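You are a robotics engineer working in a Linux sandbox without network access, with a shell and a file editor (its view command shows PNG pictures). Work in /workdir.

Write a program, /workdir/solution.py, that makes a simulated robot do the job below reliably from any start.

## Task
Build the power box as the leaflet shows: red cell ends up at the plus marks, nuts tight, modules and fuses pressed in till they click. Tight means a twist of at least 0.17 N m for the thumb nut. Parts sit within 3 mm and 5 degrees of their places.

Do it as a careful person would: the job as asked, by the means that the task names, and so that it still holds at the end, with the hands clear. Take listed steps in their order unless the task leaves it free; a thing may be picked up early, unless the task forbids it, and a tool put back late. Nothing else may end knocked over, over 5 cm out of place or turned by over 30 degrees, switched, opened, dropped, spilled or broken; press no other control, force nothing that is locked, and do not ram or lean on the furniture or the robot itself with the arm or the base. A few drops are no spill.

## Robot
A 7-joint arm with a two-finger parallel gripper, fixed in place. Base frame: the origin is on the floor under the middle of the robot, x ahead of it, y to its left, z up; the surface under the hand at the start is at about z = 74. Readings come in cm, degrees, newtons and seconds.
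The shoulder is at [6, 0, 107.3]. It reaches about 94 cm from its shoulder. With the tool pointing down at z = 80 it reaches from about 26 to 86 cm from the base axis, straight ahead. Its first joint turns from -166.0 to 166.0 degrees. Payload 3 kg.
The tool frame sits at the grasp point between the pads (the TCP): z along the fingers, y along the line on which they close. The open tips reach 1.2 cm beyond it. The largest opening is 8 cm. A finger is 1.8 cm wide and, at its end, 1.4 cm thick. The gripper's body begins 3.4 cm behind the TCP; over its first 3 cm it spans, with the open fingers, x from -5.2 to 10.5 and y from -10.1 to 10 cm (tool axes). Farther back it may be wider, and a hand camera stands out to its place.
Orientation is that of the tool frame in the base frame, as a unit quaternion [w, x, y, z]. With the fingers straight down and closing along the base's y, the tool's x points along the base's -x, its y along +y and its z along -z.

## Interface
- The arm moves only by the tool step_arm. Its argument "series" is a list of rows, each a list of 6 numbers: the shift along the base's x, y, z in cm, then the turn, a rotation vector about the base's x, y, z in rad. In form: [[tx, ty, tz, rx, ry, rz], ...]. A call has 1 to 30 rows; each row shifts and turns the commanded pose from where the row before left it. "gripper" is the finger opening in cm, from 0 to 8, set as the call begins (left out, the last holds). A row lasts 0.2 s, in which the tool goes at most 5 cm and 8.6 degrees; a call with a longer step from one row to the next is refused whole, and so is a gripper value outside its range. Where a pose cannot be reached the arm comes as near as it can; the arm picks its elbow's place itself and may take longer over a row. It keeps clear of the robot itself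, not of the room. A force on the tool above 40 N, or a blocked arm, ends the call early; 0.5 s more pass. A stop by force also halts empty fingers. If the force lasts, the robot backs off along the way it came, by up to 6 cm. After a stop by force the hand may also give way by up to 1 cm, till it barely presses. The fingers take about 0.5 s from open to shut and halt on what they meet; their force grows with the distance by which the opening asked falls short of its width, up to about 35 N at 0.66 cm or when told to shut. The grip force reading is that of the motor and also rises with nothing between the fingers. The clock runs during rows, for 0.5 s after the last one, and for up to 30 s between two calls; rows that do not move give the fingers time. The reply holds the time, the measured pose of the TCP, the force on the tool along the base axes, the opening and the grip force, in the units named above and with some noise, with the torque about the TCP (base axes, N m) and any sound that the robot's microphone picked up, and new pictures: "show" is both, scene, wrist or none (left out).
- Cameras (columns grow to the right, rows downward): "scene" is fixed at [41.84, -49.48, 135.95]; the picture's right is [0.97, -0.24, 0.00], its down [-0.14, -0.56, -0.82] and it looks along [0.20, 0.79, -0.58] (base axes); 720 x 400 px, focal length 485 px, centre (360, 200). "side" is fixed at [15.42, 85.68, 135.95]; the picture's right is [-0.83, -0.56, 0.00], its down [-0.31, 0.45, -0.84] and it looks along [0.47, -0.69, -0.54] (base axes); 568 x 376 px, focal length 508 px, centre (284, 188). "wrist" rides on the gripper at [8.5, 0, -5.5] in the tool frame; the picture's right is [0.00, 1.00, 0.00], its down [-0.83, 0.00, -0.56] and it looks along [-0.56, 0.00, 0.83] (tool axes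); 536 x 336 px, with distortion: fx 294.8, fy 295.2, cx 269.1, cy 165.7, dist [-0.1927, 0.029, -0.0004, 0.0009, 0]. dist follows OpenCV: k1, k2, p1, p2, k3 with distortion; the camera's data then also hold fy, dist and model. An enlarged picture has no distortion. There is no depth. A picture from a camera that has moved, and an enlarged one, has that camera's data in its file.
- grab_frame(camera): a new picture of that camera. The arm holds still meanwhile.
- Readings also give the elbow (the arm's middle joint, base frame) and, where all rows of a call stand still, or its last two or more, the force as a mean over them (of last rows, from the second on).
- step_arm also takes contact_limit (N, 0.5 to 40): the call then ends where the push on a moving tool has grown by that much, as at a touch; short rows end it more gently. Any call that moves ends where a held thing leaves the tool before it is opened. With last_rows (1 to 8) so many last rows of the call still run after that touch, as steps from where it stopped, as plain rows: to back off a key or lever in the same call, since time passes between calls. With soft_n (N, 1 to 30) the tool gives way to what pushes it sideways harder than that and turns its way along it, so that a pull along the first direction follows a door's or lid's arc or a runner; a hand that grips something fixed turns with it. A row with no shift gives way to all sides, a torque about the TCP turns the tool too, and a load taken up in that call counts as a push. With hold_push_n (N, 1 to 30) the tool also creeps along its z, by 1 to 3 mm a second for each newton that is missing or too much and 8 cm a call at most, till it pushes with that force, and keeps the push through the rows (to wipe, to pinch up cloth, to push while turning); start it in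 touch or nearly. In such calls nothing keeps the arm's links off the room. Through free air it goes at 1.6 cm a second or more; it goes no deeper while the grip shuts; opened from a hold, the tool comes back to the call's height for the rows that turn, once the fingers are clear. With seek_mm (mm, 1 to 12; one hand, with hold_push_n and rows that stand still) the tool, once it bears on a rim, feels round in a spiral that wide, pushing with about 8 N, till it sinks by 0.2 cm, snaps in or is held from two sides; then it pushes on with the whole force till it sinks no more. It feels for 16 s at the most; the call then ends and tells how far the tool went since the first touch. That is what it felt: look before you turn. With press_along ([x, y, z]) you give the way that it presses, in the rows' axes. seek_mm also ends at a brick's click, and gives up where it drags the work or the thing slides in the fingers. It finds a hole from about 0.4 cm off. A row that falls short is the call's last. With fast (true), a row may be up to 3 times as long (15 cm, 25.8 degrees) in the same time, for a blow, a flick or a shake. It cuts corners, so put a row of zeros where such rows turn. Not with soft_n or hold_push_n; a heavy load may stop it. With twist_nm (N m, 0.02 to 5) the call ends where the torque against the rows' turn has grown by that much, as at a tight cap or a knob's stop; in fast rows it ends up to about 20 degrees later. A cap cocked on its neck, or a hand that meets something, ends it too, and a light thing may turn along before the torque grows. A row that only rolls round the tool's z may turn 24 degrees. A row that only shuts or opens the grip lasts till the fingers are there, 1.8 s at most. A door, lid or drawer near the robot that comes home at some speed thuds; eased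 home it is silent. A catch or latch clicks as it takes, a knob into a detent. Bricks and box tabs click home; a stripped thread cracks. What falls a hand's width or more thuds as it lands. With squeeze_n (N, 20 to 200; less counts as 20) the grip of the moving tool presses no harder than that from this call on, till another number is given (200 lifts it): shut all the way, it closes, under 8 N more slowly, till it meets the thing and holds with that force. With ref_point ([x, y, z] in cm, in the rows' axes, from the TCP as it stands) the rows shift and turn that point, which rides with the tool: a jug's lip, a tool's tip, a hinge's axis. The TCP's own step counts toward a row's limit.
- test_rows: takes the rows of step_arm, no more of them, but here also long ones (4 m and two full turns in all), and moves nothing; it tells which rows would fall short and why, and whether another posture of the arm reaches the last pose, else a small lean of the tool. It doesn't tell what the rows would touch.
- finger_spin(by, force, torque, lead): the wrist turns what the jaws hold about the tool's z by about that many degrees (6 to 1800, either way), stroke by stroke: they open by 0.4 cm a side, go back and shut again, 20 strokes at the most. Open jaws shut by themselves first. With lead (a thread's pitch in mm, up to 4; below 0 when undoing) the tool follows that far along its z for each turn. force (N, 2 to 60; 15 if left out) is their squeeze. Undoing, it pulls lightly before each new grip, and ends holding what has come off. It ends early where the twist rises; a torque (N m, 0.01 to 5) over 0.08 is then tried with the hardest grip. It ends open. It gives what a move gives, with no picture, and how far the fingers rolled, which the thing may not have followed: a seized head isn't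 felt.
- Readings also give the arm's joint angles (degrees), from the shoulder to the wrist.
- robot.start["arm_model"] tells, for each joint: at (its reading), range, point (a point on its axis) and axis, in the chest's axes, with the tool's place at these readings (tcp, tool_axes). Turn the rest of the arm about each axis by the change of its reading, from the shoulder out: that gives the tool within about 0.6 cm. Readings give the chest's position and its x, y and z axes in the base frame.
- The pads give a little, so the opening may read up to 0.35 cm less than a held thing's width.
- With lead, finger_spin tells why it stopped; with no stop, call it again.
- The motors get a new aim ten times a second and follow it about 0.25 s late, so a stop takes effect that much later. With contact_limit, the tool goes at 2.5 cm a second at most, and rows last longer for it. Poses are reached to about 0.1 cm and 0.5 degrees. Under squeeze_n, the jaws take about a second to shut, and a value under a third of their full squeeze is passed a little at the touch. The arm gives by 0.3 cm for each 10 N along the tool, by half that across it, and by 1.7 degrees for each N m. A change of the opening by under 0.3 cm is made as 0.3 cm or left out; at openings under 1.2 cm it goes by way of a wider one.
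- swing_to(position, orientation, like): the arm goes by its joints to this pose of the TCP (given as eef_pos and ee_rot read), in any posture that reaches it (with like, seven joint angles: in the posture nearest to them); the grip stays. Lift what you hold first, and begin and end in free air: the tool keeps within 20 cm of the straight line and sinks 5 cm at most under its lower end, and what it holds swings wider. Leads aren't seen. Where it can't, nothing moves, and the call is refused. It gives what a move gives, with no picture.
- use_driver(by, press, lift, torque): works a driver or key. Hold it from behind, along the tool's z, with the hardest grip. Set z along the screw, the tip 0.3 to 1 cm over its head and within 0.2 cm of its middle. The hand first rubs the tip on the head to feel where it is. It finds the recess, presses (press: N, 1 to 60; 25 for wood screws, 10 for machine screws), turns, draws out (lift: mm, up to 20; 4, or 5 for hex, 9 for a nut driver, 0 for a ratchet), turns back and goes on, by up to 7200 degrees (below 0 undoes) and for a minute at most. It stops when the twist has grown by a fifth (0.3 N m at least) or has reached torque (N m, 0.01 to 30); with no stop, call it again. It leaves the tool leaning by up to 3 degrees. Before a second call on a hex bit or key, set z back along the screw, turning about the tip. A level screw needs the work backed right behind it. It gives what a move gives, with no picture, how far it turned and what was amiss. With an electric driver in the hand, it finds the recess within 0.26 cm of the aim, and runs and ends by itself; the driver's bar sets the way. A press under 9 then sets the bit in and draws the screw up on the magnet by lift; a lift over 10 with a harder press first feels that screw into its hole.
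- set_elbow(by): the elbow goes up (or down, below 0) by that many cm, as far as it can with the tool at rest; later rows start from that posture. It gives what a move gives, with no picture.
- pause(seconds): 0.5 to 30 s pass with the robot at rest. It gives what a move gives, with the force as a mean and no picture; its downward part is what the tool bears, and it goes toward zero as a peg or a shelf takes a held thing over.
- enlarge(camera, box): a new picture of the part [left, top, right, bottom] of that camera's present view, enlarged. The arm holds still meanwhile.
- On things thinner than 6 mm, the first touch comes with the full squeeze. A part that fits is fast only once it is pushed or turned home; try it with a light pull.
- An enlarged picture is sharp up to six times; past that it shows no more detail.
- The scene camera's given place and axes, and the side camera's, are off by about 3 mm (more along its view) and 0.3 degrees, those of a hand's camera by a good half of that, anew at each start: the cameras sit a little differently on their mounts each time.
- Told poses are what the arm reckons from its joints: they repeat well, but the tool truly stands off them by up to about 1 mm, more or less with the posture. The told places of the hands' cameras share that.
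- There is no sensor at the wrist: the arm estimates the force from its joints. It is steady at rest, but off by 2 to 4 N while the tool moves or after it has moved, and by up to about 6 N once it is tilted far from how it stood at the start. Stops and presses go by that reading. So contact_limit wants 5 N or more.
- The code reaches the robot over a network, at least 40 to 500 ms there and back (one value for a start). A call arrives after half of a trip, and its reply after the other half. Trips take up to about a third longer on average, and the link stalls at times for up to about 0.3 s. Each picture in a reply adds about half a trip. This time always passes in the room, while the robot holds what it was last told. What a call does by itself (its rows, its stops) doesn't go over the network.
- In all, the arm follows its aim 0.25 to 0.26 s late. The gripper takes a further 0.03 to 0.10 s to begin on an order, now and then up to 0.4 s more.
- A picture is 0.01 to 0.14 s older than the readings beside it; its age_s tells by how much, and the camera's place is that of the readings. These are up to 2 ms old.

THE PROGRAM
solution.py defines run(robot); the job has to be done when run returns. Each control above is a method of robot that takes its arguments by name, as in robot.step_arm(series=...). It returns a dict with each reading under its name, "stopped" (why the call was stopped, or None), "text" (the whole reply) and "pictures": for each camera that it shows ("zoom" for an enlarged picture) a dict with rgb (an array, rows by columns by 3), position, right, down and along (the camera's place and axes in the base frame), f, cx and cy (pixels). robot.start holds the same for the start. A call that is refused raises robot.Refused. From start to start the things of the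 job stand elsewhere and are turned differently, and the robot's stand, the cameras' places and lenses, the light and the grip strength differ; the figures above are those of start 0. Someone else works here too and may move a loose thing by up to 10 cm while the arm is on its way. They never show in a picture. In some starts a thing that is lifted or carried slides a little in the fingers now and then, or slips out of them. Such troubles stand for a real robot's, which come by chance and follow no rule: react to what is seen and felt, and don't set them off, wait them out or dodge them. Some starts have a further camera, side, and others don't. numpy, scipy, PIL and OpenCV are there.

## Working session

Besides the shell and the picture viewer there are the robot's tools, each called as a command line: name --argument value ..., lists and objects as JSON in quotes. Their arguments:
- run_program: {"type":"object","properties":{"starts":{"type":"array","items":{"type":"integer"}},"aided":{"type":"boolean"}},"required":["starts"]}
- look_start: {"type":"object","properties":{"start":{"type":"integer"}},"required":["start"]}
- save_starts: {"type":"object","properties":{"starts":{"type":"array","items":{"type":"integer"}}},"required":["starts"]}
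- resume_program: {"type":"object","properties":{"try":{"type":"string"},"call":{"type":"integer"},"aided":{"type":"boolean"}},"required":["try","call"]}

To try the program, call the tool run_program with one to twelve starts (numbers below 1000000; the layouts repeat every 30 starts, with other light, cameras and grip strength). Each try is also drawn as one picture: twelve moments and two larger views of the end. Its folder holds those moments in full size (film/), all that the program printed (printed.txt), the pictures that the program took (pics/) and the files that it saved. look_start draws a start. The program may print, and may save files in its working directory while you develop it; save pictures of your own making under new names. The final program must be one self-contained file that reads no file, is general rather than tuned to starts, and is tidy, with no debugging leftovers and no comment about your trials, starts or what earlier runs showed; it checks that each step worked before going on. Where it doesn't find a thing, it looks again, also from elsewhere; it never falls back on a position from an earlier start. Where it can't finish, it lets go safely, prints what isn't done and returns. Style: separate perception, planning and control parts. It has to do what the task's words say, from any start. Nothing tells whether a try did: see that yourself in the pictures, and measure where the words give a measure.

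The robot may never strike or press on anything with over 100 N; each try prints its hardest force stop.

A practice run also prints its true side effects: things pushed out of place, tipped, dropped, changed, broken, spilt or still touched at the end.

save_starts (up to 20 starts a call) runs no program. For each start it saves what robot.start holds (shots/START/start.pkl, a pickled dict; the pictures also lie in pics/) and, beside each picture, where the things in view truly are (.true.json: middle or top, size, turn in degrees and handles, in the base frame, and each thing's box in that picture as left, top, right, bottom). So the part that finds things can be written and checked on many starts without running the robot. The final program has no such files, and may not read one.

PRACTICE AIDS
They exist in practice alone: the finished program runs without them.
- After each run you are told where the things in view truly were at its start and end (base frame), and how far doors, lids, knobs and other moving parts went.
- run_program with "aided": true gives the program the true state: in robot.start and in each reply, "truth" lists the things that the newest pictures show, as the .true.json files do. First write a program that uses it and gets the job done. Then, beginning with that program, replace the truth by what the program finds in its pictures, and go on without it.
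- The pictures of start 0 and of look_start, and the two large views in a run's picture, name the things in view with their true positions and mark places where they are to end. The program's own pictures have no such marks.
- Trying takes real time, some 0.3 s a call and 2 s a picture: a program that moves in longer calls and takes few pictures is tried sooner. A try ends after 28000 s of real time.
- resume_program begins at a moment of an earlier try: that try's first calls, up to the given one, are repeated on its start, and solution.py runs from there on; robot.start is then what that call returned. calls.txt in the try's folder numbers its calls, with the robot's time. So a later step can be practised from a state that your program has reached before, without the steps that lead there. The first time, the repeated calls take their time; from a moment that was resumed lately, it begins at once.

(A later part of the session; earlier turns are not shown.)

```bash
cd /workdir && cat src/45_*.py src/47_*.py
```

```text
# ======================================================================================
# Perception: what is known of the scene
# ======================================================================================

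class Part:
    """A thing with its pose. 'seat' is its pose in the case's frame once it is built in."""

    def __init__(self, kind, where):
        self.kind, self.pose, self.seat, self.sharpness = kind, where, None, 0.0

    @property
    def body(self):
        return self.kind.solids, self.pose

    @property
    def middle(self):
        return apply(self.pose, self.kind.middle)

    @property
    def upright(self):
        return self.pose[2, 2] > 0.9

    def surroundings(self, factor):
        """The corners of a box that is larger than the part by a factor."""
        return self.middle + factor * (apply(self.pose, self.kind.corners) - self.middle)


def rests_as_usual(kind, rest):
    """Whether a thing is commonly found resting this way; other ways need stronger evidence."""
    return kind is CELL or rest is kind.rests[0] or kind in FUSES and rest is kind.rests[2]


def shows_pose(view, kind, where):
    """Whether a picture takes in enough of a thing to tell its pose; a strip of the case fits either way round."""
    return kind is not CASE or view.shows(view.project(apply(where, kind.skin))).mean() > 0.75


def settled(view, kind, where, others, reach=0.4):
    """A resting thing's pose fitted to its edges, and their support."""
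    turning = 8.0 if kind.period or abs(where[2, 2]) < 0.9 else 1e-3
    where, support = fit(view, kind.solids, where, (0.6, 0.6, 1e-3, 1e-3, 1e-3, turning), others, reach, within=0.07)
    return blades_matched(view, where, others) if kind in FUSES else where, support


class Scene:
    """The things on the table, kept up to date from the pictures.

    'held' is the part in the fingers, and 'hold' is the tool's pose in that part's frame.
    'case_way' is the way that the case points, once close views have told its ends apart.
    A thing that a picture fails to show may only be in glare: it stays in 'unconfirmed' till it is found again.
    """

    def __init__(self, table):
        self.table, self.parts, self.case = table, [], Part(CASE, np.eye(4))
        self.footprints, self.vanished, self.unconfirmed = [], [], []
        self.held, self.hold, self.case_way = None, None, np.zeros(3)

    def of(self, kind):
        return [part for part in self.parts if part.kind is kind]

    def built(self):
        return [part for part in self.parts if part.seat is not None]

    def located(self):
        """The things whose places are known; while the case is missing, so are the parts in it."""
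        return [part for part in self.parts if part.seat is None or self.case in self.parts]

    def loose(self, kind):
        return [part for part in self.of(kind) if part.seat is None]

    def nearest(self, kind, point, within):
        near = [part for part in self.loose(kind) if np.linalg.norm(part.middle - point) < within]
        return min(near, key=lambda part: np.linalg.norm(part.middle - point), default=None)

    def missing(self):
        return [kind for kind in KINDS if len(self.of(kind)) < kind.count]

    def on_table(self, spots):
        """Which spots lie between the places where things have been seen to rest."""
        sides = ConvexHull(np.array(self.footprints)).equations
        return (spots @ sides[:, :2].T + sides[:, 2]).max(1) < 2.0

    def forget(self, part):
        self.parts.remove(part)
        self.vanished.append(part.middle)

    def track(self, tool):
        if self.held:
            self.held.pose = tool @ inverse(self.hold)

    def hidden_share(self, part, eye):
        """The share of a part that other things hide from a point."""
        points, hidden = apply(part.pose, part.kind.skin[::5]), False
        for other in self.parts:
            local = inverse(other.pose)
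            for solid in other.kind.body if other is not part else ():
                hidden = hidden | (solid.entry(apply(local, eye), (points - eye) @ other.pose[:3, :3]) < 1.0)
        return np.mean(hidden)

    def place_case(self, where):
        self.case.pose = where
        for part in self.built():
            part.pose = where @ part.seat

    def deck_round(self, place, reach):
        """The corners of a square on the case's top, round a place in the case's frame."""
        x, y = place[:2, 3]
        return apply(self.case.pose, [(x + a, y + b, DECK) for a in (-reach, reach) for b in (-reach, reach)])

    def build_in(self, part, place):
        part.seat, part.pose = place, self.case.pose @ place

    def bodies(self, view, but=None):
        """The bodies that may show in a view, with the fingers."""
        bodies = [view.fingers]
        for part in self.located():
            pixels = view.project(apply(part.pose, part.kind.corners))
            if part is not but and (pixels.max(0) > 0).all() and (pixels.min(0) < view.size).all():
                bodies.append(part.body)
        return bodies

    def bases(self):
        """The things that a part may come to rest on, the highest first."""
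        return [part for part in self.built() if part.kind is PLATE] + self.of(CASE) + self.of(HOLDER)

    def grounds(self, kind, rest):
        """The levels on which a thing may rest, each with the thing under it, or None for the table."""
        in_slot = kind in FUSES and rest[2, 2] > 0.9
        tops = {PLATE: PLATE_HEIGHT, CASE: DECK, HOLDER: HOLDER_FLOOR if in_slot else HOLDER_TOP}
        steady = kind not in FUSES or rests_as_usual(kind, rest)
        bases = self.bases() if kind in PORTABLE_KINDS and steady else []
        return [(self.table, None)] + [(base.pose[2, 3] + tops[base.kind], base) for base in bases]

    def base_under(self, point):
        for base in self.bases():
            local = apply(inverse(base.pose), point)
            if (np.abs(local[:2]) < base.kind.corners.max(0)[:2]).all() and local[2] > -0.1:
                return base
        return None

    def has_room_for(self, kind, where):
        """Whether a thing could lie there without being inside a known one."""
        points, base = apply(where, kind.points[::4]), self.base_under(apply(where, kind.middle))
        return all(solid.distance(apply(inverse(part.pose), points)).min() > -0.45 for part in self.located()
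                   if part is not base and np.linalg.norm(part.middle - points[0]) < part.kind.radius + 2 * kind.radius
                   for solid in part.kind.body)

    def suspects(self, view, width, family, pixel):
        """The kinds that a patch of colour may belong to. Small things are looked for only once the case is known."""
        spot = view.on_level(pixel, self.table + 1.0)
        large = [kind for kind in LARGE_KINDS if not self.of(kind) and FAMILIES[family] == "yellow"]
        small = [kind for kind in KINDS if kind not in LARGE_KINDS and family in kind.families
                 and width < 2.5 * kind.radius and sum(part.kind is kind for part in self.built()) < kind.count]
        return large + (small if self.of(CASE) and view.scale(spot) > 6.0 and np.linalg.norm(spot[:2]) < 100.0 else [])

    def explanations(self, evidence, width, family, pixel):
        """Rough accounts of a patch of colour, the best first: (score, kind, pose, whether it rests as is usual)."""
        view, found = evidence.view, []
        for kind in self.suspects(view, width, family, pixel):
            for rest, (level, base) in [(rest, ground) for rest in kind.rests for ground in self.grounds(kind, rest)]:
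                if base is None or base in [self.base_under(view.on_level(pixel, level + up)) for up in (0.0, 2.0)]:
                    usual = level < self.table + 1.0 and rests_as_usual(kind, rest)
                    found += [(score, kind, where, usual)
                              for score, where in evidence.guesses(kind, rest, level, family, pixel)
                              if self.base_under(apply(where, kind.middle)) is base]
        return sorted(found, key=lambda guess: -guess[0] * (1.15 if guess[3] else 1.0))

    def plausible(self, evidence, kind, where, usual):
        """Whether a thing's colours match, enough of it shows, and it stands by itself."""
        if not shows_pose(evidence.view, kind, where) or kind is CASE and where[:3, 0] @ self.case_way < 0:
            return False
        quality, share = evidence.match(kind, where)
        least_share = 0.25 if kind in LARGE_KINDS else 0.55 if usual else 0.8
        return (quality > (0.15 if usual else 0.45) and share > least_share
                and evidence.clutter(kind, where) < 0.4 and self.has_room_for(kind, where))

    def identify(self, evidence, width, family, pixel):
        """The thing that best accounts for a patch of colour, or None."""
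        view, guesses = evidence.view, self.explanations(evidence, width, family, pixel)
        others, rated, fits = self.bodies(view), [], 0
        for score, kind, where, usual in guesses[:16]:
            if fits == 7 or rated and score < 0.75 * rated[0][1]:
                break
            if not self.plausible(evidence, kind, where, usual):
                continue
            if kind is USB and where[2, 2] > 0.9:
                where = sockets_matched(view, fit(view, USB.body, where, (0.5, 0.5) + (1e-3,) * 4, others)[0])
            fittings = [(part.kind.solids, where @ part.seat) for part in self.built() if kind is CASE]
            where, support = settled(view, kind, where, others + fittings, 0.3 + 0.04 * kind.radius)
            support += 0.4 * blade_evidence(view, where, others) if kind in FUSES else 0.0
            fits += 1
            if support > (0.3 if kind is LEAFLET else 0.55 if usual and not fittings else 0.7):
                rated.append((score / guesses[0][0] + support + 0.15 * usual, score, Part(kind, where)))
        return max(rated, key=lambda entry: entry[0])[2] if rated else None

    def refit_case(self, view):
        """Corrects the case's pose from a close view; says whether it is still there."""
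        freedom = (0.15, 0.15, 1e-3, 1e-3, 1e-3, 0.4)
        where, support = fit(view, CASE.solids, self.case.pose, freedom, self.bodies(view, self.case), 0.3, within=0.09)
        if support < 0.55:
            return False
        self.place_case(where)
        return True

    def confirm(self, evidence, part):
        """Checks a known thing against a picture and refines its pose. None where too little of it shows."""
        view, others = evidence.view, self.bodies(evidence.view, part)
        evidence.discount(others)
        quality, share = evidence.match(part.kind, part.pose)
        sharpness = view.sharpness(part.middle) * share
        if share < (0.25 if part.kind in LARGE_KINDS else 0.7) or sharpness < 6.0 and part.kind not in LARGE_KINDS:
            return None
        finer = sharpness > min(0.8 * part.sharpness, 12.0) and shows_pose(view, part.kind, part.pose)
        if quality > 0.5 and not finer:
            return True
        where, support = settled(view, part.kind, part.pose, others)
        quality = evidence.match(part.kind, where)[0]
        coloured = quality > 0.0 or part.kind is HOLDER and support > 0.65
        if coloured and support > (0.3 if part.kind is LEAFLET else 0.5):
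            glare = support < 0.7 and part.sharpness > 12.0 and part.kind in PORTABLE_KINDS
            if not glare and (finer or apart(where, part.pose)[0] > 0.3):
                part.pose, part.sharpness = where, sharpness
            self.footprints += list(apply(where, part.kind.corners[::7])[:, :2]) * (part.kind is not LEAFLET)
            return True
        return False if finer or quality < 0.0 else None

    def update(self, view, doubted=None):
        """Takes in a picture: drops what is no longer in its place and adds what is new.

        A doubted part is identified afresh; only if that fails is it checked as it was known.
        """
        evidence = Evidence(view, self.table)
        if doubted:
            self.parts.remove(doubted)
            known = len(self.parts)
            self.discover(evidence)
            if not any(np.linalg.norm(part.middle - doubted.middle) < 2.5 for part in self.parts[known:]):
                self.parts.append(doubted)
        for part in [p for p in self.parts if p.seat is None and p is not self.held]:
            if self.confirm(evidence, part) is False:
                self.forget(part)
                self.unconfirmed.append(part)
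            self.place_case(self.case.pose)
        self.discover(evidence)
        self.unconfirmed = [part for part in self.unconfirmed
                            if part.kind in self.missing() and not self.nearest(part.kind, part.middle, 2.0)]

    def discover(self, evidence):
        """Adds the things that account for the colours which the known ones do not."""
        view, tried = evidence.view, []
        evidence.discount(self.bodies(view))
        for width, family, pixel in evidence.anchors()[:80]:
            spot = view.on_level(pixel, self.table)
            repeated = any(f == family and np.linalg.norm(s - spot) < 2.5 for f, s in tried)
            if repeated or not evidence.unexplained(family, pixel):
                continue
            tried.append((family, spot))
            part = self.identify(evidence, width, family, pixel)
            if part:
                if part.kind is CASE:
                    self.place_case(part.pose)
                    part, tried = self.case, []
                part.sharpness = view.sharpness(part.middle) * evidence.match(part.kind, part.pose)[1]
                self.parts.append(part)
                evidence.discount(self.bodies(view))


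# ======================================================================================
# Perception: close looks at the work
# ======================================================================================

def plus_wells(views, case):
    """For each post, the well beside it whose mark is the red plus."""
    grid = np.mgrid[-0.4:0.4:5j, -0.4:0.4:5j].reshape(2, -1).T

    def redness(view, x, y):
        pixels = view.project(apply(case, np.c_[grid + (x, y), np.full(len(grid), DECK)]))
        red, green, _ = sample(view.rgb, pixels[None])[0].T
        return np.mean((red - green) / (red + green + 1.0))

    sides = [np.median([redness(view, x, 5.1) - redness(view, x, -5.1) for view in views]) for x in POST_X]
    return [(x, y) for x, y in WELLS if y * sides[POST_X.index(x)] > 0]


def held_pose(view, kind, expected, tool, others):
    """The pose of a part between the fingers, where it may have slid down and turned; and its edges' support.

    Bare metal mirrors what is near it, so its edges are left out. Against a ground of its own colour
    a part has hardly any edges, and is taken to be where it is expected.
    """
    solids = [Solid(s.vertices, "unknown") if s.colour in ("steel", "brass") else s for s in kind.solids]
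    if len(expected_edges(view, solids, expected, others)[0]) < 16:
        return expected, 1.0
    axes, spin = tool[:3, :3], 4.0 if kind is USB else 0.5
    best = fit(view, solids, expected, (0.1, 0.03, 0.06, 0.3, 0.5, spin), others, 0.2, axes)
    if best[1] < 0.85:
        guesses = [nudged(tool, np.r_[0, 0, -drop, axes @ (0, np.radians(angle), 0)]) @ inverse(tool) @ expected
                   for drop, angle in ((0.3, 0), (0.55, 0), (0.8, 0), (0.45, 6), (0.45, -6))]
        fits = [fit(view, solids, guess, (0.15, 0.03, 0.15, 0.3, 3.0, spin), others, 0.3, axes) for guess in guesses]
        slid = [(where, support) for where, support in fits if support > max(0.75, best[1] + 0.1)
                and apply(where, kind.middle)[2] < apply(expected, kind.middle)[2] - 0.25]
        best = max(slid, key=lambda result: result[1], default=best)
    return best


def seated_pose(view, kind, place, heights, others):
    """The pose of a part that is in its place but may stand proud or be turned; and its edges' support."""
    freedom = (0.05, 0.05, 0.5, 0.5, 0.5, 5.0 if kind.period else 1e-3)
    fits = [fit(view, kind.solids, raised(place, height), freedom, others, 0.3) for height in heights]
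    return max(fits, key=lambda result: result[1] - 0.05 * (result[0] - place)[2, 3])
```

```bash
cd /workdir && cat src/55_*.py src/60_*.py
```

```text
# ======================================================================================
# Planning: free space
# ======================================================================================

HAND_POINTS = surface_points(HAND, 0.7)
HAND_POINTS = HAND_POINTS[HAND_POINTS[:, 2] > -16.0]
FINGER_POINTS = surface_points(finger_solids(0.0)[2:], 0.22)
HAND_CORNERS = np.vstack([solid.vertices for solid in HAND])
FINGER_CORNERS = np.vstack([solid.vertices for solid in finger_solids(0.0)])
BALL_POINTS = np.array([unit(v) for v in itertools.product(range(-2, 3), range(-2, 3), range(-2, 1)) if any(v)])


def finger_points(gap):
    one = FINGER_POINTS + (0.0, gap / 2, 0.0)
    return np.vstack([one, one * (1, -1, 1)])


class Room:
    """Maps of how high things stand on the table, each widened by one of the margins."""

    STEP, LOW, HIGH = 0.125, np.array([15.0, -85.0]), np.array([125.0, 95.0])
    MARGINS = (0.125, 0.25, 0.5, 1.0, 1.75)

    def __init__(self, scene, *without):
        self.table = scene.table
        self.shape = ((self.HIGH - self.LOW) / self.STEP).astype(int)
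        height = np.zeros(self.shape, np.float32)
        for part in scene.parts + scene.unconfirmed:
            for solid in part.kind.body if part not in without and part is not scene.held else ():
                self.add(height, solid, part.pose)
        self.maps, done = [], 0
        for margin in self.MARGINS:
            for done in range(done + 1, round(margin / self.STEP) + 1):
                stencil = cv2.getStructuringElement(cv2.MORPH_RECT if done % 2 else cv2.MORPH_CROSS, (3, 3))
                height = cv2.dilate(height, stencil)
            self.maps.append(height + np.float32(margin))

    def cells(self, points):
        return np.clip(((points[:, :2] - self.LOW) / self.STEP + 0.5).astype(int), 0, self.shape - 1)

    def add(self, height, solid, where):
        cells = self.cells(apply(where, solid.vertices))
        window = tuple(slice(a, b + 1) for a, b in zip(cells.min(0), cells.max(0)))
        grid = np.mgrid[window].reshape(2, -1).T * self.STEP + self.LOW
        sky = np.r_[grid.mean(0), 1e4]
        rays = np.c_[grid - sky[:2], np.full(len(grid), -sky[2])]
        top = sky[2] * (1 - solid.entry(apply(inverse(where), sky), rays @ where[:3, :3]))
        height[window] = np.maximum(height[window], top.reshape(height[window].shape))

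    def margin(self, points):
        """The widest margin that the points keep from every thing."""
        cells = self.cells(points)
        flat = cells[:, 0] * self.shape[1] + cells[:, 1]
        for margin, heights in zip(self.MARGINS[::-1], self.maps[::-1]):
            if (heights.ravel()[flat] < points[:, 2]).all():
                return margin
        return 0.0

    def clearance(self, tool, gap):
        """The fingers' margin from things; the rest of the hand has to keep twice as much."""
        fingers, hand = apply(tool, finger_points(gap)), apply(tool, HAND_POINTS)
        if fingers[:, 2].min() < self.table + 0.05 or hand[:, 2].min() < self.table + 0.4:
            return 0.0
        wide = self.margin(hand)
        return min(self.margin(fingers), wide if wide > 1.5 else wide / 2) if wide > 0.3 else 0.0

    def takes_wrist(self, balls):
        points = np.vstack([centre + radius * BALL_POINTS for centre, radius in balls])
        return points[:, 2].min() > self.table + 1.0 and self.margin(points) >= 1.0

    def open_ground(self, spots):
        """How far each spot lies from the nearest thing."""
        free = cv2.distanceTransform((self.maps[0] < self.table).astype(np.uint8), cv2.DIST_L2, 5)
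        return free[tuple(self.cells(spots).T)] * self.STEP


# ======================================================================================
# Planning: grasps and transfers
# ======================================================================================

AROUND = [turn(Z, a)[:3, 0] for a in range(0, 180, 15)]

# For each kind: the axes on which the fingers may close, its width there, and the heights on
# its own z at which the middle of the pads may lie.
GRIPS = {
    CELL: [(AROUND, 3.2, (0.7, 1.2, 3.5, 5.8, 6.3)), ([Z], 7.0, (3.5,))],
    LINK: [([X], 1.8, (0.9,)), ([Y], 2.8, (1.25, 1.6)), ([Y], 6.6, (0.12,)), ([Z], 1.3, (0.65,))],
    PLATE: [([Y], 3.6, (0.5,)), ([Z], 1.0, (0.5,))],
    NUT: [(AROUND, 2.45, (1.15,))],
    USB: [(AROUND, 3.6, (3.5,))],
    LAMP: [(AROUND, 3.6, (3.5,))],
    **{fuse: [([X], 0.9, (3.0,)), ([Y], 2.9, (3.05,)), ([Z], 3.4, (1.7,))] for fuse in FUSES},
}
UPRIGHT_ONLY, SLIGHT_TILTS = (0,), (0, -6, 6, -12, 12, -18, 18, -24, 24)
ALL_TILTS = SLIGHT_TILTS + (30, -36, 36, -42, 42, -48, 48)
POST_GRIP = (POST_X[1], 0.0, 10.1)   # where the finger tips are when they hold the case by a post
SAFE_HEIGHT = 20.0               # of the TCP over the table, for swings
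FINGER_ROOM = 0.15               # between the lowest corner of a finger and the table


class Grasp:
    """A pose of the tool round a part, with the part's width and the opening to come in with."""

    def __init__(self, tool, hold, width, opening, cost=0.0, joints=None):
        self.tool, self.hold, self.width, self.opening = tool, hold, width, opening
        self.cost, self.joints = cost, joints


class Transfer:
    """A grasp, the pose that the part is to get, and the posture and path for the way there."""

    def __init__(self, grasp, target, joints, path):
        self.grasp, self.target, self.joints, self.path = grasp, target, joints, path


class Drag:
    """The pose and posture in which the fingers take hold of a thing on the table, and the step to slide it by."""

    def __init__(self, tool, joints, step):
        self.tool, self.joints, self.step = tool, joints, step


def pitch_of(tool):
    return np.degrees(np.arctan2(-tool[2, 0], -tool[2, 2]))


def yaw_of(tool):
    return heading(tool[:3, 1]) - 90.0


def tightness(clearance):
    return 1.0 / clearance


def lowest(poses, points):
    """The height of the lowest of the points, at one pose or at each of several."""
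    return (poses[..., 2, :3] @ points.T).min(-1) + poses[..., 2, 3]


def table_lift(tools, table):
    """How much higher the tool has to be for the fingers to clear the table."""
    return np.maximum(0.0, table + FINGER_ROOM - lowest(tools, FINGER_CORNERS))


def fits_round(kind, hold, width):
    """Whether the palm stays off a part, and the fingers touch it nowhere but with their pads."""
    fingers = apply(hold, finger_points(width + 0.3)[::3])
    return (apply(inverse(hold), kind.corners)[:, 2].min() > -2.9
            and all(solid.distance(fingers).min() > 0.08 for solid in kind.body))


def grasps(kind, where, room, tilts):
    """The grasps of a part at a pose that keep clear of the table and of other things."""
    found, ground = [], lowest(where, kind.corners)
    ground += 0.15 * (ground > room.table + 1.0)
    for axes, width, heights in GRIPS[kind]:
        level = [axis for axis in (where[:3, :3] @ a for a in axes) if abs(axis[2]) < 0.135]
        for axis, side, pitch, height in itertools.product(level, (-90, 90), tilts, heights):
            tool = pose(apply(where, height * Z), aimed(heading(axis) + side, pitch)[:3, :3]) @ shift(z=-PAD_MIDDLE)
            lift = table_lift(tool, ground)
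            tool = raised(tool, lift)
            hold = inverse(where) @ tool
            if lift > 0.85 or lowest(tool, HAND_CORNERS) < room.table + 0.4 or not fits_round(kind, hold, width):
                continue
            options = [(tightness(min(room.clearance(tool, width + slack), slack / 2) + 1e-6), -slack)
                       for slack in (2.0, 1.2, 0.8) if width + slack <= 8.0]
            cost, slack = min(options)
            if cost < 5.0:
                lever = np.linalg.norm((apply(where, kind.middle) - tool[:3, 3])[:2])
                found.append(Grasp(tool, hold, width, width - slack, cost + 0.3 * lever))
    return found


class Planner:
    """Finds transfers that the arm can make without touching anything on the way.

    With 'variety' above zero it strays from the cheapest grasp, so that a failed one is not tried over and over.
    """

    def __init__(self, kinematics):
        self.kinematics, self.variety, self.chance = kinematics, 0.0, np.random.default_rng(0)

    def roll(self, tool):
        """The last joint's angle, roughly, and the tool's yaw unwrapped to go with it."""
        bearing = heading(tool[:3, 3] - 21.0 * tool[:3, 2])
        middle = (self.kinematics.low[6] + self.kinematics.high[6]) / 2
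        off = wrapped(bearing - yaw_of(tool) - middle)
        return off, bearing - middle - off

    def strain(self, tool):
        """A cost for poses near the end of the wrist's roll, and for leaning ones."""
        return max(0.0, abs(self.roll(tool)[0]) - 110.0) / 15.0 + (pitch_of(tool) / 35.0) ** 2

    def level_path(self, start, end, level):
        """Up from one pose to a level, across with the wrist turning, and down to another."""
        a, b = [np.r_[t[:2, 3], self.roll(t)[1], pitch_of(t)] for t in (start, end)]
        count = int(max(1, np.ceil(np.linalg.norm(b[:2] - a[:2]) / 3.0), np.ceil(np.linalg.norm(b[2:] - a[2:]) / 7.0)))
        across = [shift(x, y, level) @ aimed(yaw, pitch) for x, y, yaw, pitch in np.linspace(a, b, count + 1)]
        return between(start, across[0], 2.0, 7.0), across[1:], between(across[-1], end, 3.0, 7.0)

    def carry(self, kind, hold, width, start, end, room):
        """The lowest path on which the hand and the part in it clear all things."""
        load = apply(inverse(hold), kind.points[::3])
        for level in max(start[2, 3] + 2.0, end[2, 3]) + np.arange(0.0, 16.0, 1.0):
            up, across, down = self.level_path(start, end, level)
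            way = [p for a, b in zip([up[-1]] + across, across) for p in between(a, b, 1.6, 7.5)]
            if all(room.clearance(p, width) >= 0.5 and room.margin(apply(p, load)) >= 0.5
                   and apply(p, load)[:, 2].min() > room.table + 0.8 for p in way):
                return up + across + down
        return None

    def passes(self, path, joints, room):
        """The posture at the end of a path along which the arm stays clear of its limits and of things; or None."""
        track = self.kinematics.follow(path, joints)
        clear = (track is not None and min(map(self.kinematics.margin, track)) > 6.0
                 and all(room.takes_wrist(self.kinematics.wrist_balls(q)) for q in track[::3] + track[-1:]))
        return track[-1] if clear else None

    def overhead(self, goal, joints, room):
        """The pose at a safe height over a goal with its posture, given a posture near the goal; or None."""
        above = raised(goal, max(0.0, room.table + SAFE_HEIGHT - goal[2, 3]))
        track = self.kinematics.follow(between(self.kinematics.chain(joints)[0], above, 3.0, 7.0), joints)
        return track and (above, track[-1])

    def hover(self, tool, gap, room):
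        """The pose from which the camera checks a part just before the hand takes it."""
        backed_off = raised(tool @ shift(z=-3.0), 3.0)
        return backed_off if room.clearance(backed_off, gap) >= 0.5 else raised(tool, 6.0)

    def entered(self, tool, gap, room):
        """A posture for a pose that the hand can come down to from a safe height; or None."""
        joints = self.kinematics.posture(tool)
        return joints if joints is not None and self.overhead(self.hover(tool, gap, room), joints, room) else None

    def transfer(self, kind, options, targets, room, rise, most_tilt=65.0):
        """The cheapest feasible transfer by one of the grasps to one of the poses of the part.

        The path ends with the part 'rise' above its target.
        """
        targets, known, ranked = np.array(targets), {}, []
        for grasp in options:
            places, whim = targets @ grasp.hold, self.variety * self.chance.random()
            fitting = (np.abs(places[:, 2, 1]) < 0.06) & (-places[:, 2, 2] > np.cos(np.radians(most_tilt)))
            drops = table_lift(places[fitting], room.table)
            clear = (drops < 1.0) & (lowest(places[fitting], HAND_CORNERS) + drops > room.table + 0.4)
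            for target, place, drop in zip(targets[fitting][clear], places[fitting][clear], drops[clear]):
                place = raised(place, drop)
                key = tuple(np.r_[place[:3, 3] * 10, place[:3, :3].ravel() * 30, grasp.width * 10].round())
                if key not in known:
                    known[key] = room.clearance(place, grasp.width + 0.6)
                if known[key] > 0.0:
                    spin = abs(self.roll(place)[0] - self.roll(grasp.tool)[0])
                    cost = grasp.cost + 0.5 * tightness(known[key]) + self.strain(grasp.tool) + self.strain(place)
                    cost += spin / 150.0 + 10.0 * drop
                    ranked.append((cost + whim, len(ranked), grasp, target, place))
        postures, tried = {grasp: grasp.joints for grasp in options if grasp.joints is not None}, 0
        for _, _, grasp, target, place in sorted(ranked):
            if grasp not in postures:
                postures[grasp] = self.entered(grasp.tool, grasp.opening, room)
            key = place.round(1).tobytes()
            if postures[grasp] is not None and key not in postures:
                postures[key] = self.kinematics.posture(place)
            if postures[grasp] is None or postures[key] is None:
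                continue
            path = self.carry(kind, grasp.hold, grasp.width, grasp.tool, raised(place, rise), room)
            joints = self.passes(path + between(path[-1], place, 3.0, 7.0), postures[grasp], room) if path else None
            if joints is not None and self.overhead(raised(place, 1.0), joints, room):
                return Transfer(grasp, target, postures[grasp], path)
            tried += 1
            if tried == 25:
                break
        return None

    def swings_clear(self, start, end, gap, room):
        """Whether the hand stays well away from things while the joints turn evenly."""
        for joints in np.linspace(start, end, int(np.abs(end - start).max() / 6.0) + 2)[1:-1]:
            tool = raised(self.kinematics.chain(joints)[0], -1.5)
            if room.clearance(tool, gap) < 1.5 or not room.takes_wrist(self.kinematics.wrist_balls(joints)):
                return False
        return True

    def easy_posture(self, tool, gap, room, least):
        """A posture for a pose in which the hand keeps a clearance and the arm has room to move."""
        if room.clearance(tool, gap) < least:
            return None
        joints = self.kinematics.posture(tool)
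        if joints is None or self.kinematics.margin(joints) < 10.0:
            return None
        return joints if room.takes_wrist(self.kinematics.wrist_balls(joints)) else None

    def viewpoints(self, target, distance, room, turns, pitches):
        """Tool poses and postures from which the camera sees a point over the fingers; one for each turn."""
        for yaw in turns:
            for pitch in pitches:
                tool = aimed(0.5 * heading(target) + yaw, pitch)
                camera = tool @ MOUNT
                sight = unit(camera[:3, :3] @ (0.0, -0.14, 1.0))
                reach = max(distance, (room.table + SAFE_HEIGHT + camera[2, 3] - target[2]) / -sight[2])
                tool[:3, 3] = target - reach * sight - camera[:3, 3]
                joints = self.easy_posture(tool, 8.0, room, 1.75)
                if joints is not None:
                    yield tool, joints
                    break

    def touch(self, top, room, step=np.zeros(3)):
        """A way to set the shut finger tips on a point and slide them by a step; upright where that is in reach."""
        yaws = sorted(range(-120, 121, 15), key=abs)
        for tilts, least in itertools.product((SLIGHT_TILTS[:1], SLIGHT_TILTS[1:]), (1.0, 0.5, 0.25)):
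            for pitch, yaw in itertools.product(tilts, yaws):
                tool = pose(top, aimed(heading(top) + 45.0 + yaw, pitch)[:3, :3]) @ shift(z=-TIP)
                way = between(tool, shift(*step) @ tool, 1.0, 7.0)
                if all(room.clearance(p, 0.0) >= least for p in way):
                    joints = self.easy_posture(tool, 0.0, room, least)
                    if (joints is not None and self.passes(way, joints, room) is not None
                            and self.entered(tool, 0.0, room) is not None):
                        return Drag(tool, joints, step)
        return None
```

```bash
cd /workdir && cat src/65_*.py src/70_*.py src/75_*.py
```

```text
# ======================================================================================
# Planning: the build, and the way of each part to its seat
# ======================================================================================

class Seat:
    """Where a part belongs, in the case's frame.

    The hand brings it from 'rise' above to 'proud' above that place; there it drops in, or is pressed or screwed.
    """

    def __init__(self, name, kind, place, proud, rise):
        self.name, self.kind, self.place, self.proud, self.rise = name, kind, place, proud, rise
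        self.rest = kind.rests[0 if place[2, 2] > 0 else 1]

    def targets(self, case):
        return [case @ shift(z=self.proud) @ self.place @ turn(Z, yaw) for yaw in range(0, 360, self.kind.period or 15)]


def build_steps(plus_wells):
    """The leaflet's steps in their order; within a step the order is free."""
    cell_top = WELL_FLOOR + CELL_LENGTH
    plate_bottom = cell_top + LINK_HEIGHT
    cells = [Seat("a cell with its red end up", CELL, shift(*well, WELL_FLOOR), 0.7, 3.2) if well in plus_wells else
             Seat("a cell with its red end down", CELL, shift(*well, cell_top) @ UPSIDE_DOWN, 0.7, 3.2)
             for well in WELLS]
    return [cells,
            [Seat("a copper link", LINK, shift(x, 0, cell_top), 0.0, 4.0) for x in POST_X],
            [Seat("the clamp plate", PLATE, shift(np.mean(POST_X), 0, plate_bottom), 0.0, 2.7)],
            [Seat("a thumb nut", NUT, shift(x, 0, plate_bottom + PLATE_HEIGHT), 0.6, 1.2) for x in POST_X],
            [Seat("the " + kind.name, kind, shift(*MODULE_HOLES[kind.name], DECK - MODULE_STEM), 1.15, 2.8)
             for kind in (USB, LAMP)],
            [Seat("the " + kind.name, kind, shift(*FUSE_SLOTS[kind.name], 2.5), 0.6, 2.3) for kind in FUSES]]


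def quarter_turns(where, rest):
    """How many quarter turns of its own z lie between a part's pose and a way of resting."""
    return round(abs(np.degrees(np.arccos(np.clip(where[2, 2], -1, 1)) - np.arccos(np.clip(rest[2, 2], -1, 1)))) / 90)


def leaning(kind, rest, lean):
    """The poses that lean away from a rest by an angle, and from which the part falls back into it."""
    def tipped(axis, angle):
        return kind.resting(turn(axis, angle) @ rest)

    def height(axis, angle):
        return apply(tipped(axis, angle), kind.middle)[2]

    if not lean:
        return [rest]
    axes = [rest[:3, :3] @ axis for axis in (X, -X, Y, -Y)]
    return [tipped(a, lean) for a in axes if abs(a[2]) < 0.1 and height(a, 1.3 * lean) > height(a, 1.2 * lean)]


class Strategy:
    """Chooses the next transfer: to the seat, or first to a free spot to turn the part or make room."""

    STAGING_RISE = 1.5

    def __init__(self, planner, scene):
        self.planner, self.scene = planner, scene

    def spots(self, room, near, kind, keep_off=0.0):
        """Free places on the table between the things, near a point but some way off it; the best first."""
        grid = np.mgrid[40:76:2.0, -60:70:2.0].reshape(2, -1).T
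        away, off, free = np.linalg.norm(grid, axis=1), np.linalg.norm(grid - near[:2], axis=1), room.open_ground(grid)
        cost = 0.08 * off + 0.05 * np.abs(away - 60.0) - np.minimum(free - kind.radius, 5.0)
        in_reach = self.scene.on_table(grid) & (away > 45.0) & (away < 74.0)
        fitting = in_reach & (free > kind.radius + 1.0) & (off >= keep_off)
        chosen = []
        for spot in grid[fitting][np.argsort(cost[fitting])]:
            if len(chosen) < 6 and all(np.linalg.norm(spot - other) > 7.0 for other in chosen):
                chosen.append(spot)
        return chosen

    def at_spot(self, spot, rest, yaws=range(0, 360, 15)):
        return [shift(*spot, self.scene.table) @ turn(Z, yaw) @ rest for yaw in yaws]

    def to_seat(self, seat, where, room):
        """A transfer straight to the seat. A nut is spun about the tool's axis, so that has to be upright."""
        choices = [UPRIGHT_ONLY] if seat.kind is NUT else [UPRIGHT_ONLY, SLIGHT_TILTS]
        for tilts in choices if quarter_turns(where, seat.rest) == 0 else ():
            options = grasps(seat.kind, where, room, tilts)
            found = self.planner.transfer(seat.kind, options, seat.targets(self.scene.case.pose), room, seat.rise, 26.0)
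            if found:
                return found
        return None

    def to_turn(self, seat, where, room, spots, leans):
        """A transfer that sets the part down a quarter turn nearer to how it has to sit, or leaning towards that."""
        kind, left = seat.kind, quarter_turns(where, seat.rest)
        options = grasps(kind, where, room, ALL_TILTS)
        rests = [rest @ turn(Z, roll) for rest in kind.rests if quarter_turns(rest, seat.rest) == left - 1
                 for roll in (range(0, 360, 180 if kind.period else 15) if abs(rest[2, 2]) < 0.5 else (0,))]
        for lean in leans if options else ():
            poses = [where for rest in rests for where in leaning(kind, rest, lean)]
            for spot in spots if poses else ():
                targets = [target for rest in poses for target in self.at_spot(spot, rest)]
                found = self.planner.transfer(kind, options, targets, room, self.STAGING_RISE)
                if found:
                    return found
        return None

    def to_open_ground(self, kind, where, room, spots, useful=lambda target, spot: True):
        """A transfer that sets the part down elsewhere as it lies, at a pose that is of use."""
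        options = grasps(kind, where, room, ALL_TILTS)
        for spot in spots if options else ():
            yaws = list(range(0, 360, 30))
            while yaws:
                targets = self.at_spot(spot, kind.resting(where), yaws)
                found = self.planner.transfer(kind, options, targets, room, self.STAGING_RISE)
                if found is None:
                    break
                if useful(found.target, spot):
                    return found
                yaws.pop(int(np.argmin([apart(found.target, target)[1] for target in targets])))
        return None

    def to_free_spot(self, grasp, rest):
        """A transfer that sets the held part down."""
        part, room = self.scene.held, Room(self.scene)
        for spot in self.spots(room, part.middle, part.kind):
            found = self.planner.transfer(part.kind, [grasp], self.at_spot(spot, rest), room, self.STAGING_RISE, 75.0)
            if found:
                return found
        raise Trouble(f"there is no room to set the {part.kind.name} down")

    def by_hand(self, seat, where, room):
        """A part's next transfer, and whether that ends at the seat."""
        found = self.to_seat(seat, where, room)
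        if found:
            return found, True
        spots = self.spots(room, where[:3, 3], seat.kind)
        for leans in ((0,), (12, 24, 36)):
            def useful(target, spot):
                return self.to_seat(seat, target, room) or self.to_turn(seat, target, room, [spot], leans)

            found = (self.to_turn(seat, where, room, spots, leans)
                     or self.to_open_ground(seat.kind, where, room, spots[:3], useful))
            if found:
                break
        return found, False

    def drag_clear(self, part, seat):
        """A slide over the table that brings a low part to where it can be picked up, or at least into the open."""
        room = Room(self.scene, part)
        top = np.r_[part.middle[:2], apply(part.pose, part.kind.corners)[:, 2].max()]
        if top[2] > self.scene.table + 3.3:
            return None
        body = part.middle + (apply(part.pose, part.kind.points) - part.middle) * (0.9, 0.9, 1.0)
        lengthwise = [part.pose[:3, 2], -part.pose[:3, 2]]
        ways = lengthwise if part.kind is CELL else [turn(Z, angle)[:3, 0] for angle in range(0, 360, 15)]

        def cost(step):
            end = (top + step)[None, :2]
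            return 0.25 * np.linalg.norm(step) + 0.1 * np.linalg.norm(end) - min(room.open_ground(end)[0], 11.0)

        steps = []
        for way in ways:
            for length in np.arange(1.0, 12.5):
                blocked = room.margin(body + length * way + 0.6 * Z) < min(0.25 * (length - 1), 0.5) + 0.01
                if blocked or not self.scene.on_table((top + length * way)[None, :2])[0]:
                    break
                if length % 3 == 0:
                    steps.append(length * way)
        drags = []
        for step in sorted(steps, key=cost)[:12]:
            drag = self.planner.touch(top, room, step)
            if drag and self.by_hand(seat, shift(*step) @ part.pose, room)[0]:
                return part, drag
            drags += [drag] if drag and cost(step) < cost(0 * step) else []
        return (part, drags[0]) if drags else None

    def out_of_the_way(self, part, point, distance):
        """A transfer that sets a part down at a distance from a point."""
        room = Room(self.scene, part)
        found = self.to_open_ground(part.kind, part.pose, room, self.spots(room, point, part.kind, distance))
        return found and (part, found)

    def move_neighbour(self, part, seat):
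        """A transfer of the loose part that keeps the hand from another."""
        others = [p for p in self.scene.parts if p is not part and p.seat is None and p.kind in PORTABLE_KINDS]
        for other in sorted(others, key=lambda p: np.linalg.norm(p.middle - part.middle))[:3]:
            if self.by_hand(seat, part.pose, Room(self.scene, part, other))[0]:
                found = self.out_of_the_way(other, part.middle, 14.0)
                if found:
                    return found
        return None

    def in_the_way(self, step):
        """The things that the case would run into if it slid by a step."""
        scene, found = self.scene, []
        for part in scene.parts:
            points = apply(part.pose, part.kind.points)
            points = np.vstack([points - share * step for share in (0.5, 1.0)])
            flat = apply(inverse(scene.case.pose), points[points[:, 2] < scene.table + DECK]) * (1, 1, 0)
            if part.seat is None and part is not scene.case and (CASE.body[0].distance(flat) < 1.0).any():
                found.append(part)
        return found

    def move_case(self, part, seat):
        """A pull that slides the case away from a part close behind it, or first a transfer that clears its way."""
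        scene, start = self.scene, self.scene.case.pose
        away = heading(scene.case.middle - part.middle)
        steps = [length * turn(Z, away + angle)[:3, 0] for length in (4.5, 9.0) for angle in (0, 25, -25, 50, -50)]
        for step in sorted(steps, key=lambda step: len(self.in_the_way(step)) + np.linalg.norm(step) + 0.1 * step[0]):
            others = self.in_the_way(step)
            if any(p.kind not in PORTABLE_KINDS for p in others) or any(p.kind is PLATE for p in scene.built()):
                continue
            scene.place_case(shift(*step) @ start)
            helps = self.by_hand(seat, part.pose, Room(scene, part, *others))[0]
            scene.place_case(start)
            if helps and others:
                found = self.out_of_the_way(others[0], scene.case.middle + step, CASE.radius + others[0].kind.radius)
            elif helps:
                found = self.planner.touch(apply(start, POST_GRIP), Room(scene, scene.case, *scene.built()), step)
                found = found and (scene.case, found)
            if helps and found:
                return found
        return None

    def next_move(self, part, seat):
        """The thing to move now, its transfer or drag, and whether that ends at the seat."""
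        found, home = self.by_hand(seat, part.pose, Room(self.scene, part))
        if found:
            return part, found, home
        found = self.move_neighbour(part, seat) or self.drag_clear(part, seat) or self.move_case(part, seat)
        if not found:
            raise Trouble(f"the hand cannot get at the {part.kind.name}")
        return *found, False


# ======================================================================================
# Control: the arm, the gripper and the wrist camera
# ======================================================================================

STILL = [0.0] * 6


class Arm:
    """Drives the robot and keeps its latest readings. Moves start from the measured pose."""

    def __init__(self, robot):
        self.robot = robot
        self.kinematics = Kinematics(robot.start["arm_model"], np.array(robot.start["chest position"]))
        self.lens = robot.start["pictures"]["wrist"]
        self.frame = np.array(self.lens["rgb"].shape[1::-1])
        self.gain, self.mounting, self.clicks = None, np.eye(4), 0
        self.read(robot.start)

    def read(self, reply):
        w, x, y, z = reply["ee_rot"]
        self.tool = pose(reply["eef_pos"], Rotation.from_quat([x, y, z, w]).as_matrix())
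        self.joints = np.array(reply["joint angles"], float)
        self.gap, self.force = reply["finger_gap"], np.array(reply["ft_force"], float)
        self.gripping = self.gap > 0.25 and reply["gripper_force"] > 10.0
        self.stopped, self.text = reply["stopped"], reply["text"]
        sounds = " ".join(line for line in self.text.splitlines() if line.startswith("heard"))
        self.clicks += "snap" in sounds or "click" in sounds

    def steps(self, rows, **options):
        """Runs rows of shifts and turns; says whether they all ran."""
        for first in range(0, len(rows), 30):
            self.read(self.robot.step_arm(series=np.array(rows[first:first + 30], float).tolist(), **options))
            if self.stopped:
                return False
        return True

    def follow(self, path, **options):
        """Goes through poses, in straight rows from each to the next."""
        poses = [self.tool]
        for goal in path:
            poses += between(poses[-1], goal, 4.5, 8.2)
        return self.steps([difference(a, b) for a, b in zip(poses, poses[1:])], **options)

    def move(self, goal, length=4.0, **options):
        return self.follow(between(self.tool, goal, length, 7.5), **options)

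    def lower(self, goal, length, limit, slack, **options):
        """Moves to a pose till the tool bears on something; says whether it came within 'slack' of it.

        The force reading wanders, so a stop is believed only when a second try gets no farther.
        """
        left = np.inf
        while not self.move(goal, length, contact_limit=limit, **options) and apart(self.tool, goal)[0] > slack:
            before, left = left, apart(self.tool, goal)[0]
            if left > before - 0.3:
                break
        return apart(self.tool, goal)[0] <= slack

    def swing(self, goal, joints):
        x, y, z, w = Rotation.from_matrix(goal[:3, :3]).as_quat().tolist()
        self.read(self.robot.swing_to(position=goal[:3, 3].tolist(), orientation=[w, x, y, z], like=joints.tolist()))
        if apart(self.tool, goal)[0] > 1.0:
            raise Trouble("the arm did not get to where it was sent")

    def grip(self, opening):
        self.steps([STILL] * (2 + int(abs(opening - self.gap) > 1.5)), gripper=float(np.clip(opening, 0.0, 8.0)))

    def start_thread(self):
        """Turns the held nut a little under a push, so that its thread catches before the jaws first let go."""
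        self.steps([STILL] * 3 + [np.r_[0, 0, 0, -np.radians(10) * Z]] * 6, hold_push_n=6)

    def spin(self, squeeze, torque):
        """Screws down what is between the jaws till it stops; returns the twist that the wrist felt then."""
        for _ in range(4):
            self.read(self.robot.finger_spin(by=900, force=squeeze, torque=torque, lead=1.0))
            if "stopped" in self.text:
                break
        slipping = re.search(r"at about ([\d.]+) N m", self.text)
        return torque if "rose to the torque" in self.text else float(slipping[1]) if slipping else 0.0

    def lens_pixels(self, points):
        """Where points fall in the wrist camera's own, distorted picture."""
        local = apply(inverse(self.tool @ MOUNT @ self.mounting), points)
        flat = np.clip(local[:, :2] / np.maximum(local[:, 2:], 0.5), -1.3, 1.3)
        squared = (flat ** 2).sum(1, keepdims=True)
        k1, k2 = self.lens["dist"][:2]
        return self.lens["f"] * flat * (1 + k1 * squared + k2 * squared ** 2) + (self.lens["cx"], self.lens["cy"])

    def picture(self, centre, width):
        """An enlarged wrist picture, 'width' pixels of the camera's own wide."""
        size = np.clip(width, self.frame[0] / 6, self.frame[0]) * self.frame / self.frame[0]
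        low = np.clip(np.asarray(centre) - size / 2, 0, self.frame - size)
        picture = self.robot.enlarge(camera="wrist", box=[int(v) for v in np.r_[low, low + size]])["pictures"]["zoom"]
        if self.gain is None:
            self.gain = white_balance(picture["rgb"])
        return View(picture, self.gap, self.gain, self.mounting)

    def picture_of(self, points):
        """The most enlarged wrist picture that holds these points."""
        pixels = np.clip(self.lens_pixels(np.asarray(points, float)), 0, self.frame)
        low, high = pixels.min(0), pixels.max(0)
        return self.picture((low + high) / 2, ((high - low + 6) * self.frame[0] / self.frame).max())

    def picture_ahead(self):
        """All that the wrist camera sees over the finger tips."""
        rows = self.lens_pixels(apply(self.tool, [(0.9, 0.0, TIP)]))[0, 1]
        return self.picture((self.frame[0] / 2, rows / 2), rows * self.frame[0] / self.frame[1])


# ======================================================================================
# Control: getting about and looking round
# ======================================================================================

class Lookout:
    """Takes the hand from place to place, high over the things, and keeps the scene up to date."""

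    TURNS = (0, 50, -50, 100, -100, 25, -25, 75, -75)
    PITCHES = (-15, -5, 5, 15, 25, 35)

    def __init__(self, arm, planner, scene):
        self.arm, self.planner, self.scene = arm, planner, scene
        self.not_found = []

    def rise(self):
        left = self.scene.table + SAFE_HEIGHT + CELL_LENGTH * bool(self.scene.held) - self.arm.tool[2, 3]
        if left > 0.5:
            self.arm.move(raised(self.arm.tool, left))

    def travel(self, goal, joints, gap=None):
        """Goes up, swings over to above a pose, and comes down to it gently. 'joints' is a posture near it."""
        arm, room = self.arm, Room(self.scene)
        overhead = self.planner.overhead(goal, joints, room)
        if not overhead:
            raise Trouble("the arm cannot come down there from above")
        self.rise()
        if not self.planner.swings_clear(arm.joints, overhead[1], arm.gap, room):
            for end in (arm.tool, overhead[0]):
                drawn_in = pose(np.r_[52.0 * unit(end[:2, 3]), self.scene.table + 34.0], aimed(yaw_of(end))[:3, :3])
                posture = arm.kinematics.posture(drawn_in)
                if posture is not None:
                    arm.swing(drawn_in, posture)
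        arm.swing(*overhead)
        self.scene.track(arm.tool)
        if gap is not None and not arm.lower(goal, 2.0, 12, 0.5, gripper=float(gap)):
            raise Trouble("the hand met something on its way down")

    def face(self, point, distance, first=0, part=None):
        """Turns the camera on a point, from the side from which a part there shows best."""
        standing = part and part.kind in FUSES and abs(part.pose[2, 2]) > 0.9
        slant = 2 if standing or part and first % 2 else 0
        found, turns, pitches = [], np.roll(self.TURNS, -first), np.roll(self.PITCHES, -slant)
        for tool, joints in self.planner.viewpoints(point, distance, Room(self.scene), turns, pitches):
            found.append((self.scene.hidden_share(part, (tool @ MOUNT)[:3, 3]) if part else 0.0, tool, joints))
            if found[-1][0] < 0.08:
                break
        if found:
            self.travel(*min(found, key=lambda entry: round(entry[0], 1))[1:])
        return bool(found)

    def look_at(self, point, distance, first=0, part=None):
        if self.face(point, distance, first, part):
            self.scene.update(self.arm.picture_ahead())

    def examine(self, part, first):
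        """Looks at a part and all round it; returns it as it is now, or None if it is gone."""
        scene = self.scene
        self.look_at(part.middle, 26.0, first, part)
        part = scene.nearest(part.kind, part.middle, 5.0)
        if part and part.kind in [USB, NUT] + FUSES:
            scene.update(self.arm.picture_of(part.surroundings(2.2)), doubted=part)
            return scene.nearest(part.kind, part.middle, 3.0)
        return part

    def find_case(self, attempt=0):
        """Takes wide views of the table till the case is found, and the leaflet, whose drawings look like it."""
        for y, first in itertools.product((10.0, 45.0, -30.0), (0, 1)):
            if self.face(np.array([68.0, y, self.scene.table]), 50.0, first + 2 * attempt):
                self.scene.update(self.arm.picture(self.arm.frame / 2, self.arm.frame[0]))
            if self.scene.of(CASE) and self.scene.of(LEAFLET):
                break
        if not self.scene.of(CASE):
            raise Trouble("the case is nowhere to be seen")

    def calibrate(self, attempt):
        """Finds how the camera sits on the hand and how high the table is; returns the plus wells."""
        arm, scene, pads, views = self.arm, self.scene, [], []
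        arm.grip(2.0)
        for first in (0, 3, 4):
            if self.face(scene.case.middle - 1.3 * Z, 30.0, first + attempt):
                views.append(arm.picture_of(apply(scene.case.pose, CASE.body[1].vertices * (1.1, 1.15, 1.0))))
                if len(pads) < 2:
                    tips = apply(arm.tool, [(1.2, y, z) for y in (-3.2, 3.2) for z in (-0.8, 1.6)])
                    pads.append((arm.picture_of(tips), arm.gap))
        if not views:
            raise Trouble("the case is out of reach")
        start = settled(views[0], CASE, scene.case.pose, scene.bodies(views[0], scene.case), 0.8)[0]
        mounting, case, supports = calibrate(pads, [(view, scene.bodies(view, scene.case)) for view in views], start)
        if min(supports[:len(pads)]) < 0.55 or min(supports[len(pads):]) < 0.7:
            scene.forget(scene.case)
            raise Trouble("the views of the case do not agree")
        arm.mounting = mounting
        for part in scene.parts:
            part.pose = raised(part.pose, case[2, 3] - scene.table)
        scene.table, scene.case_way = case[2, 3], case[:3, 0]
        scene.place_case(case)
        return plus_wells(views, case)

    def search(self, needed):
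        """Looks for the missing things: first where any vanished, then all over the table, then from other sides."""
        scene = self.scene
        tiles = [np.array([x, scene.case.middle[1] + y, scene.table]) for x, y in
                 ((76, 0), (76, 33), (48, 33), (48, 0), (48, -33), (76, -33))]
        looks = [(point, 36.0, 0) for point in scene.vanished[::-1][:2]] + [(tile, 41.0, 0) for tile in tiles]
        looks += [(point, 30.0, side) for point in scene.vanished[::-1][:2] for side in (3, 4)]
        looks += [(tile + (3.0 * side, 9.0 * side, 0), 36.0, 1 + (side < 0)) for side in (1, -1) for tile in tiles]
        for point, distance, first in looks:
            if all(kind in self.not_found and kind not in needed for kind in scene.missing()):
                break
            self.look_at(point, distance, first)
        scene.vanished, self.not_found = [], scene.missing()
        if CASE in self.not_found:
            self.find_case()
```

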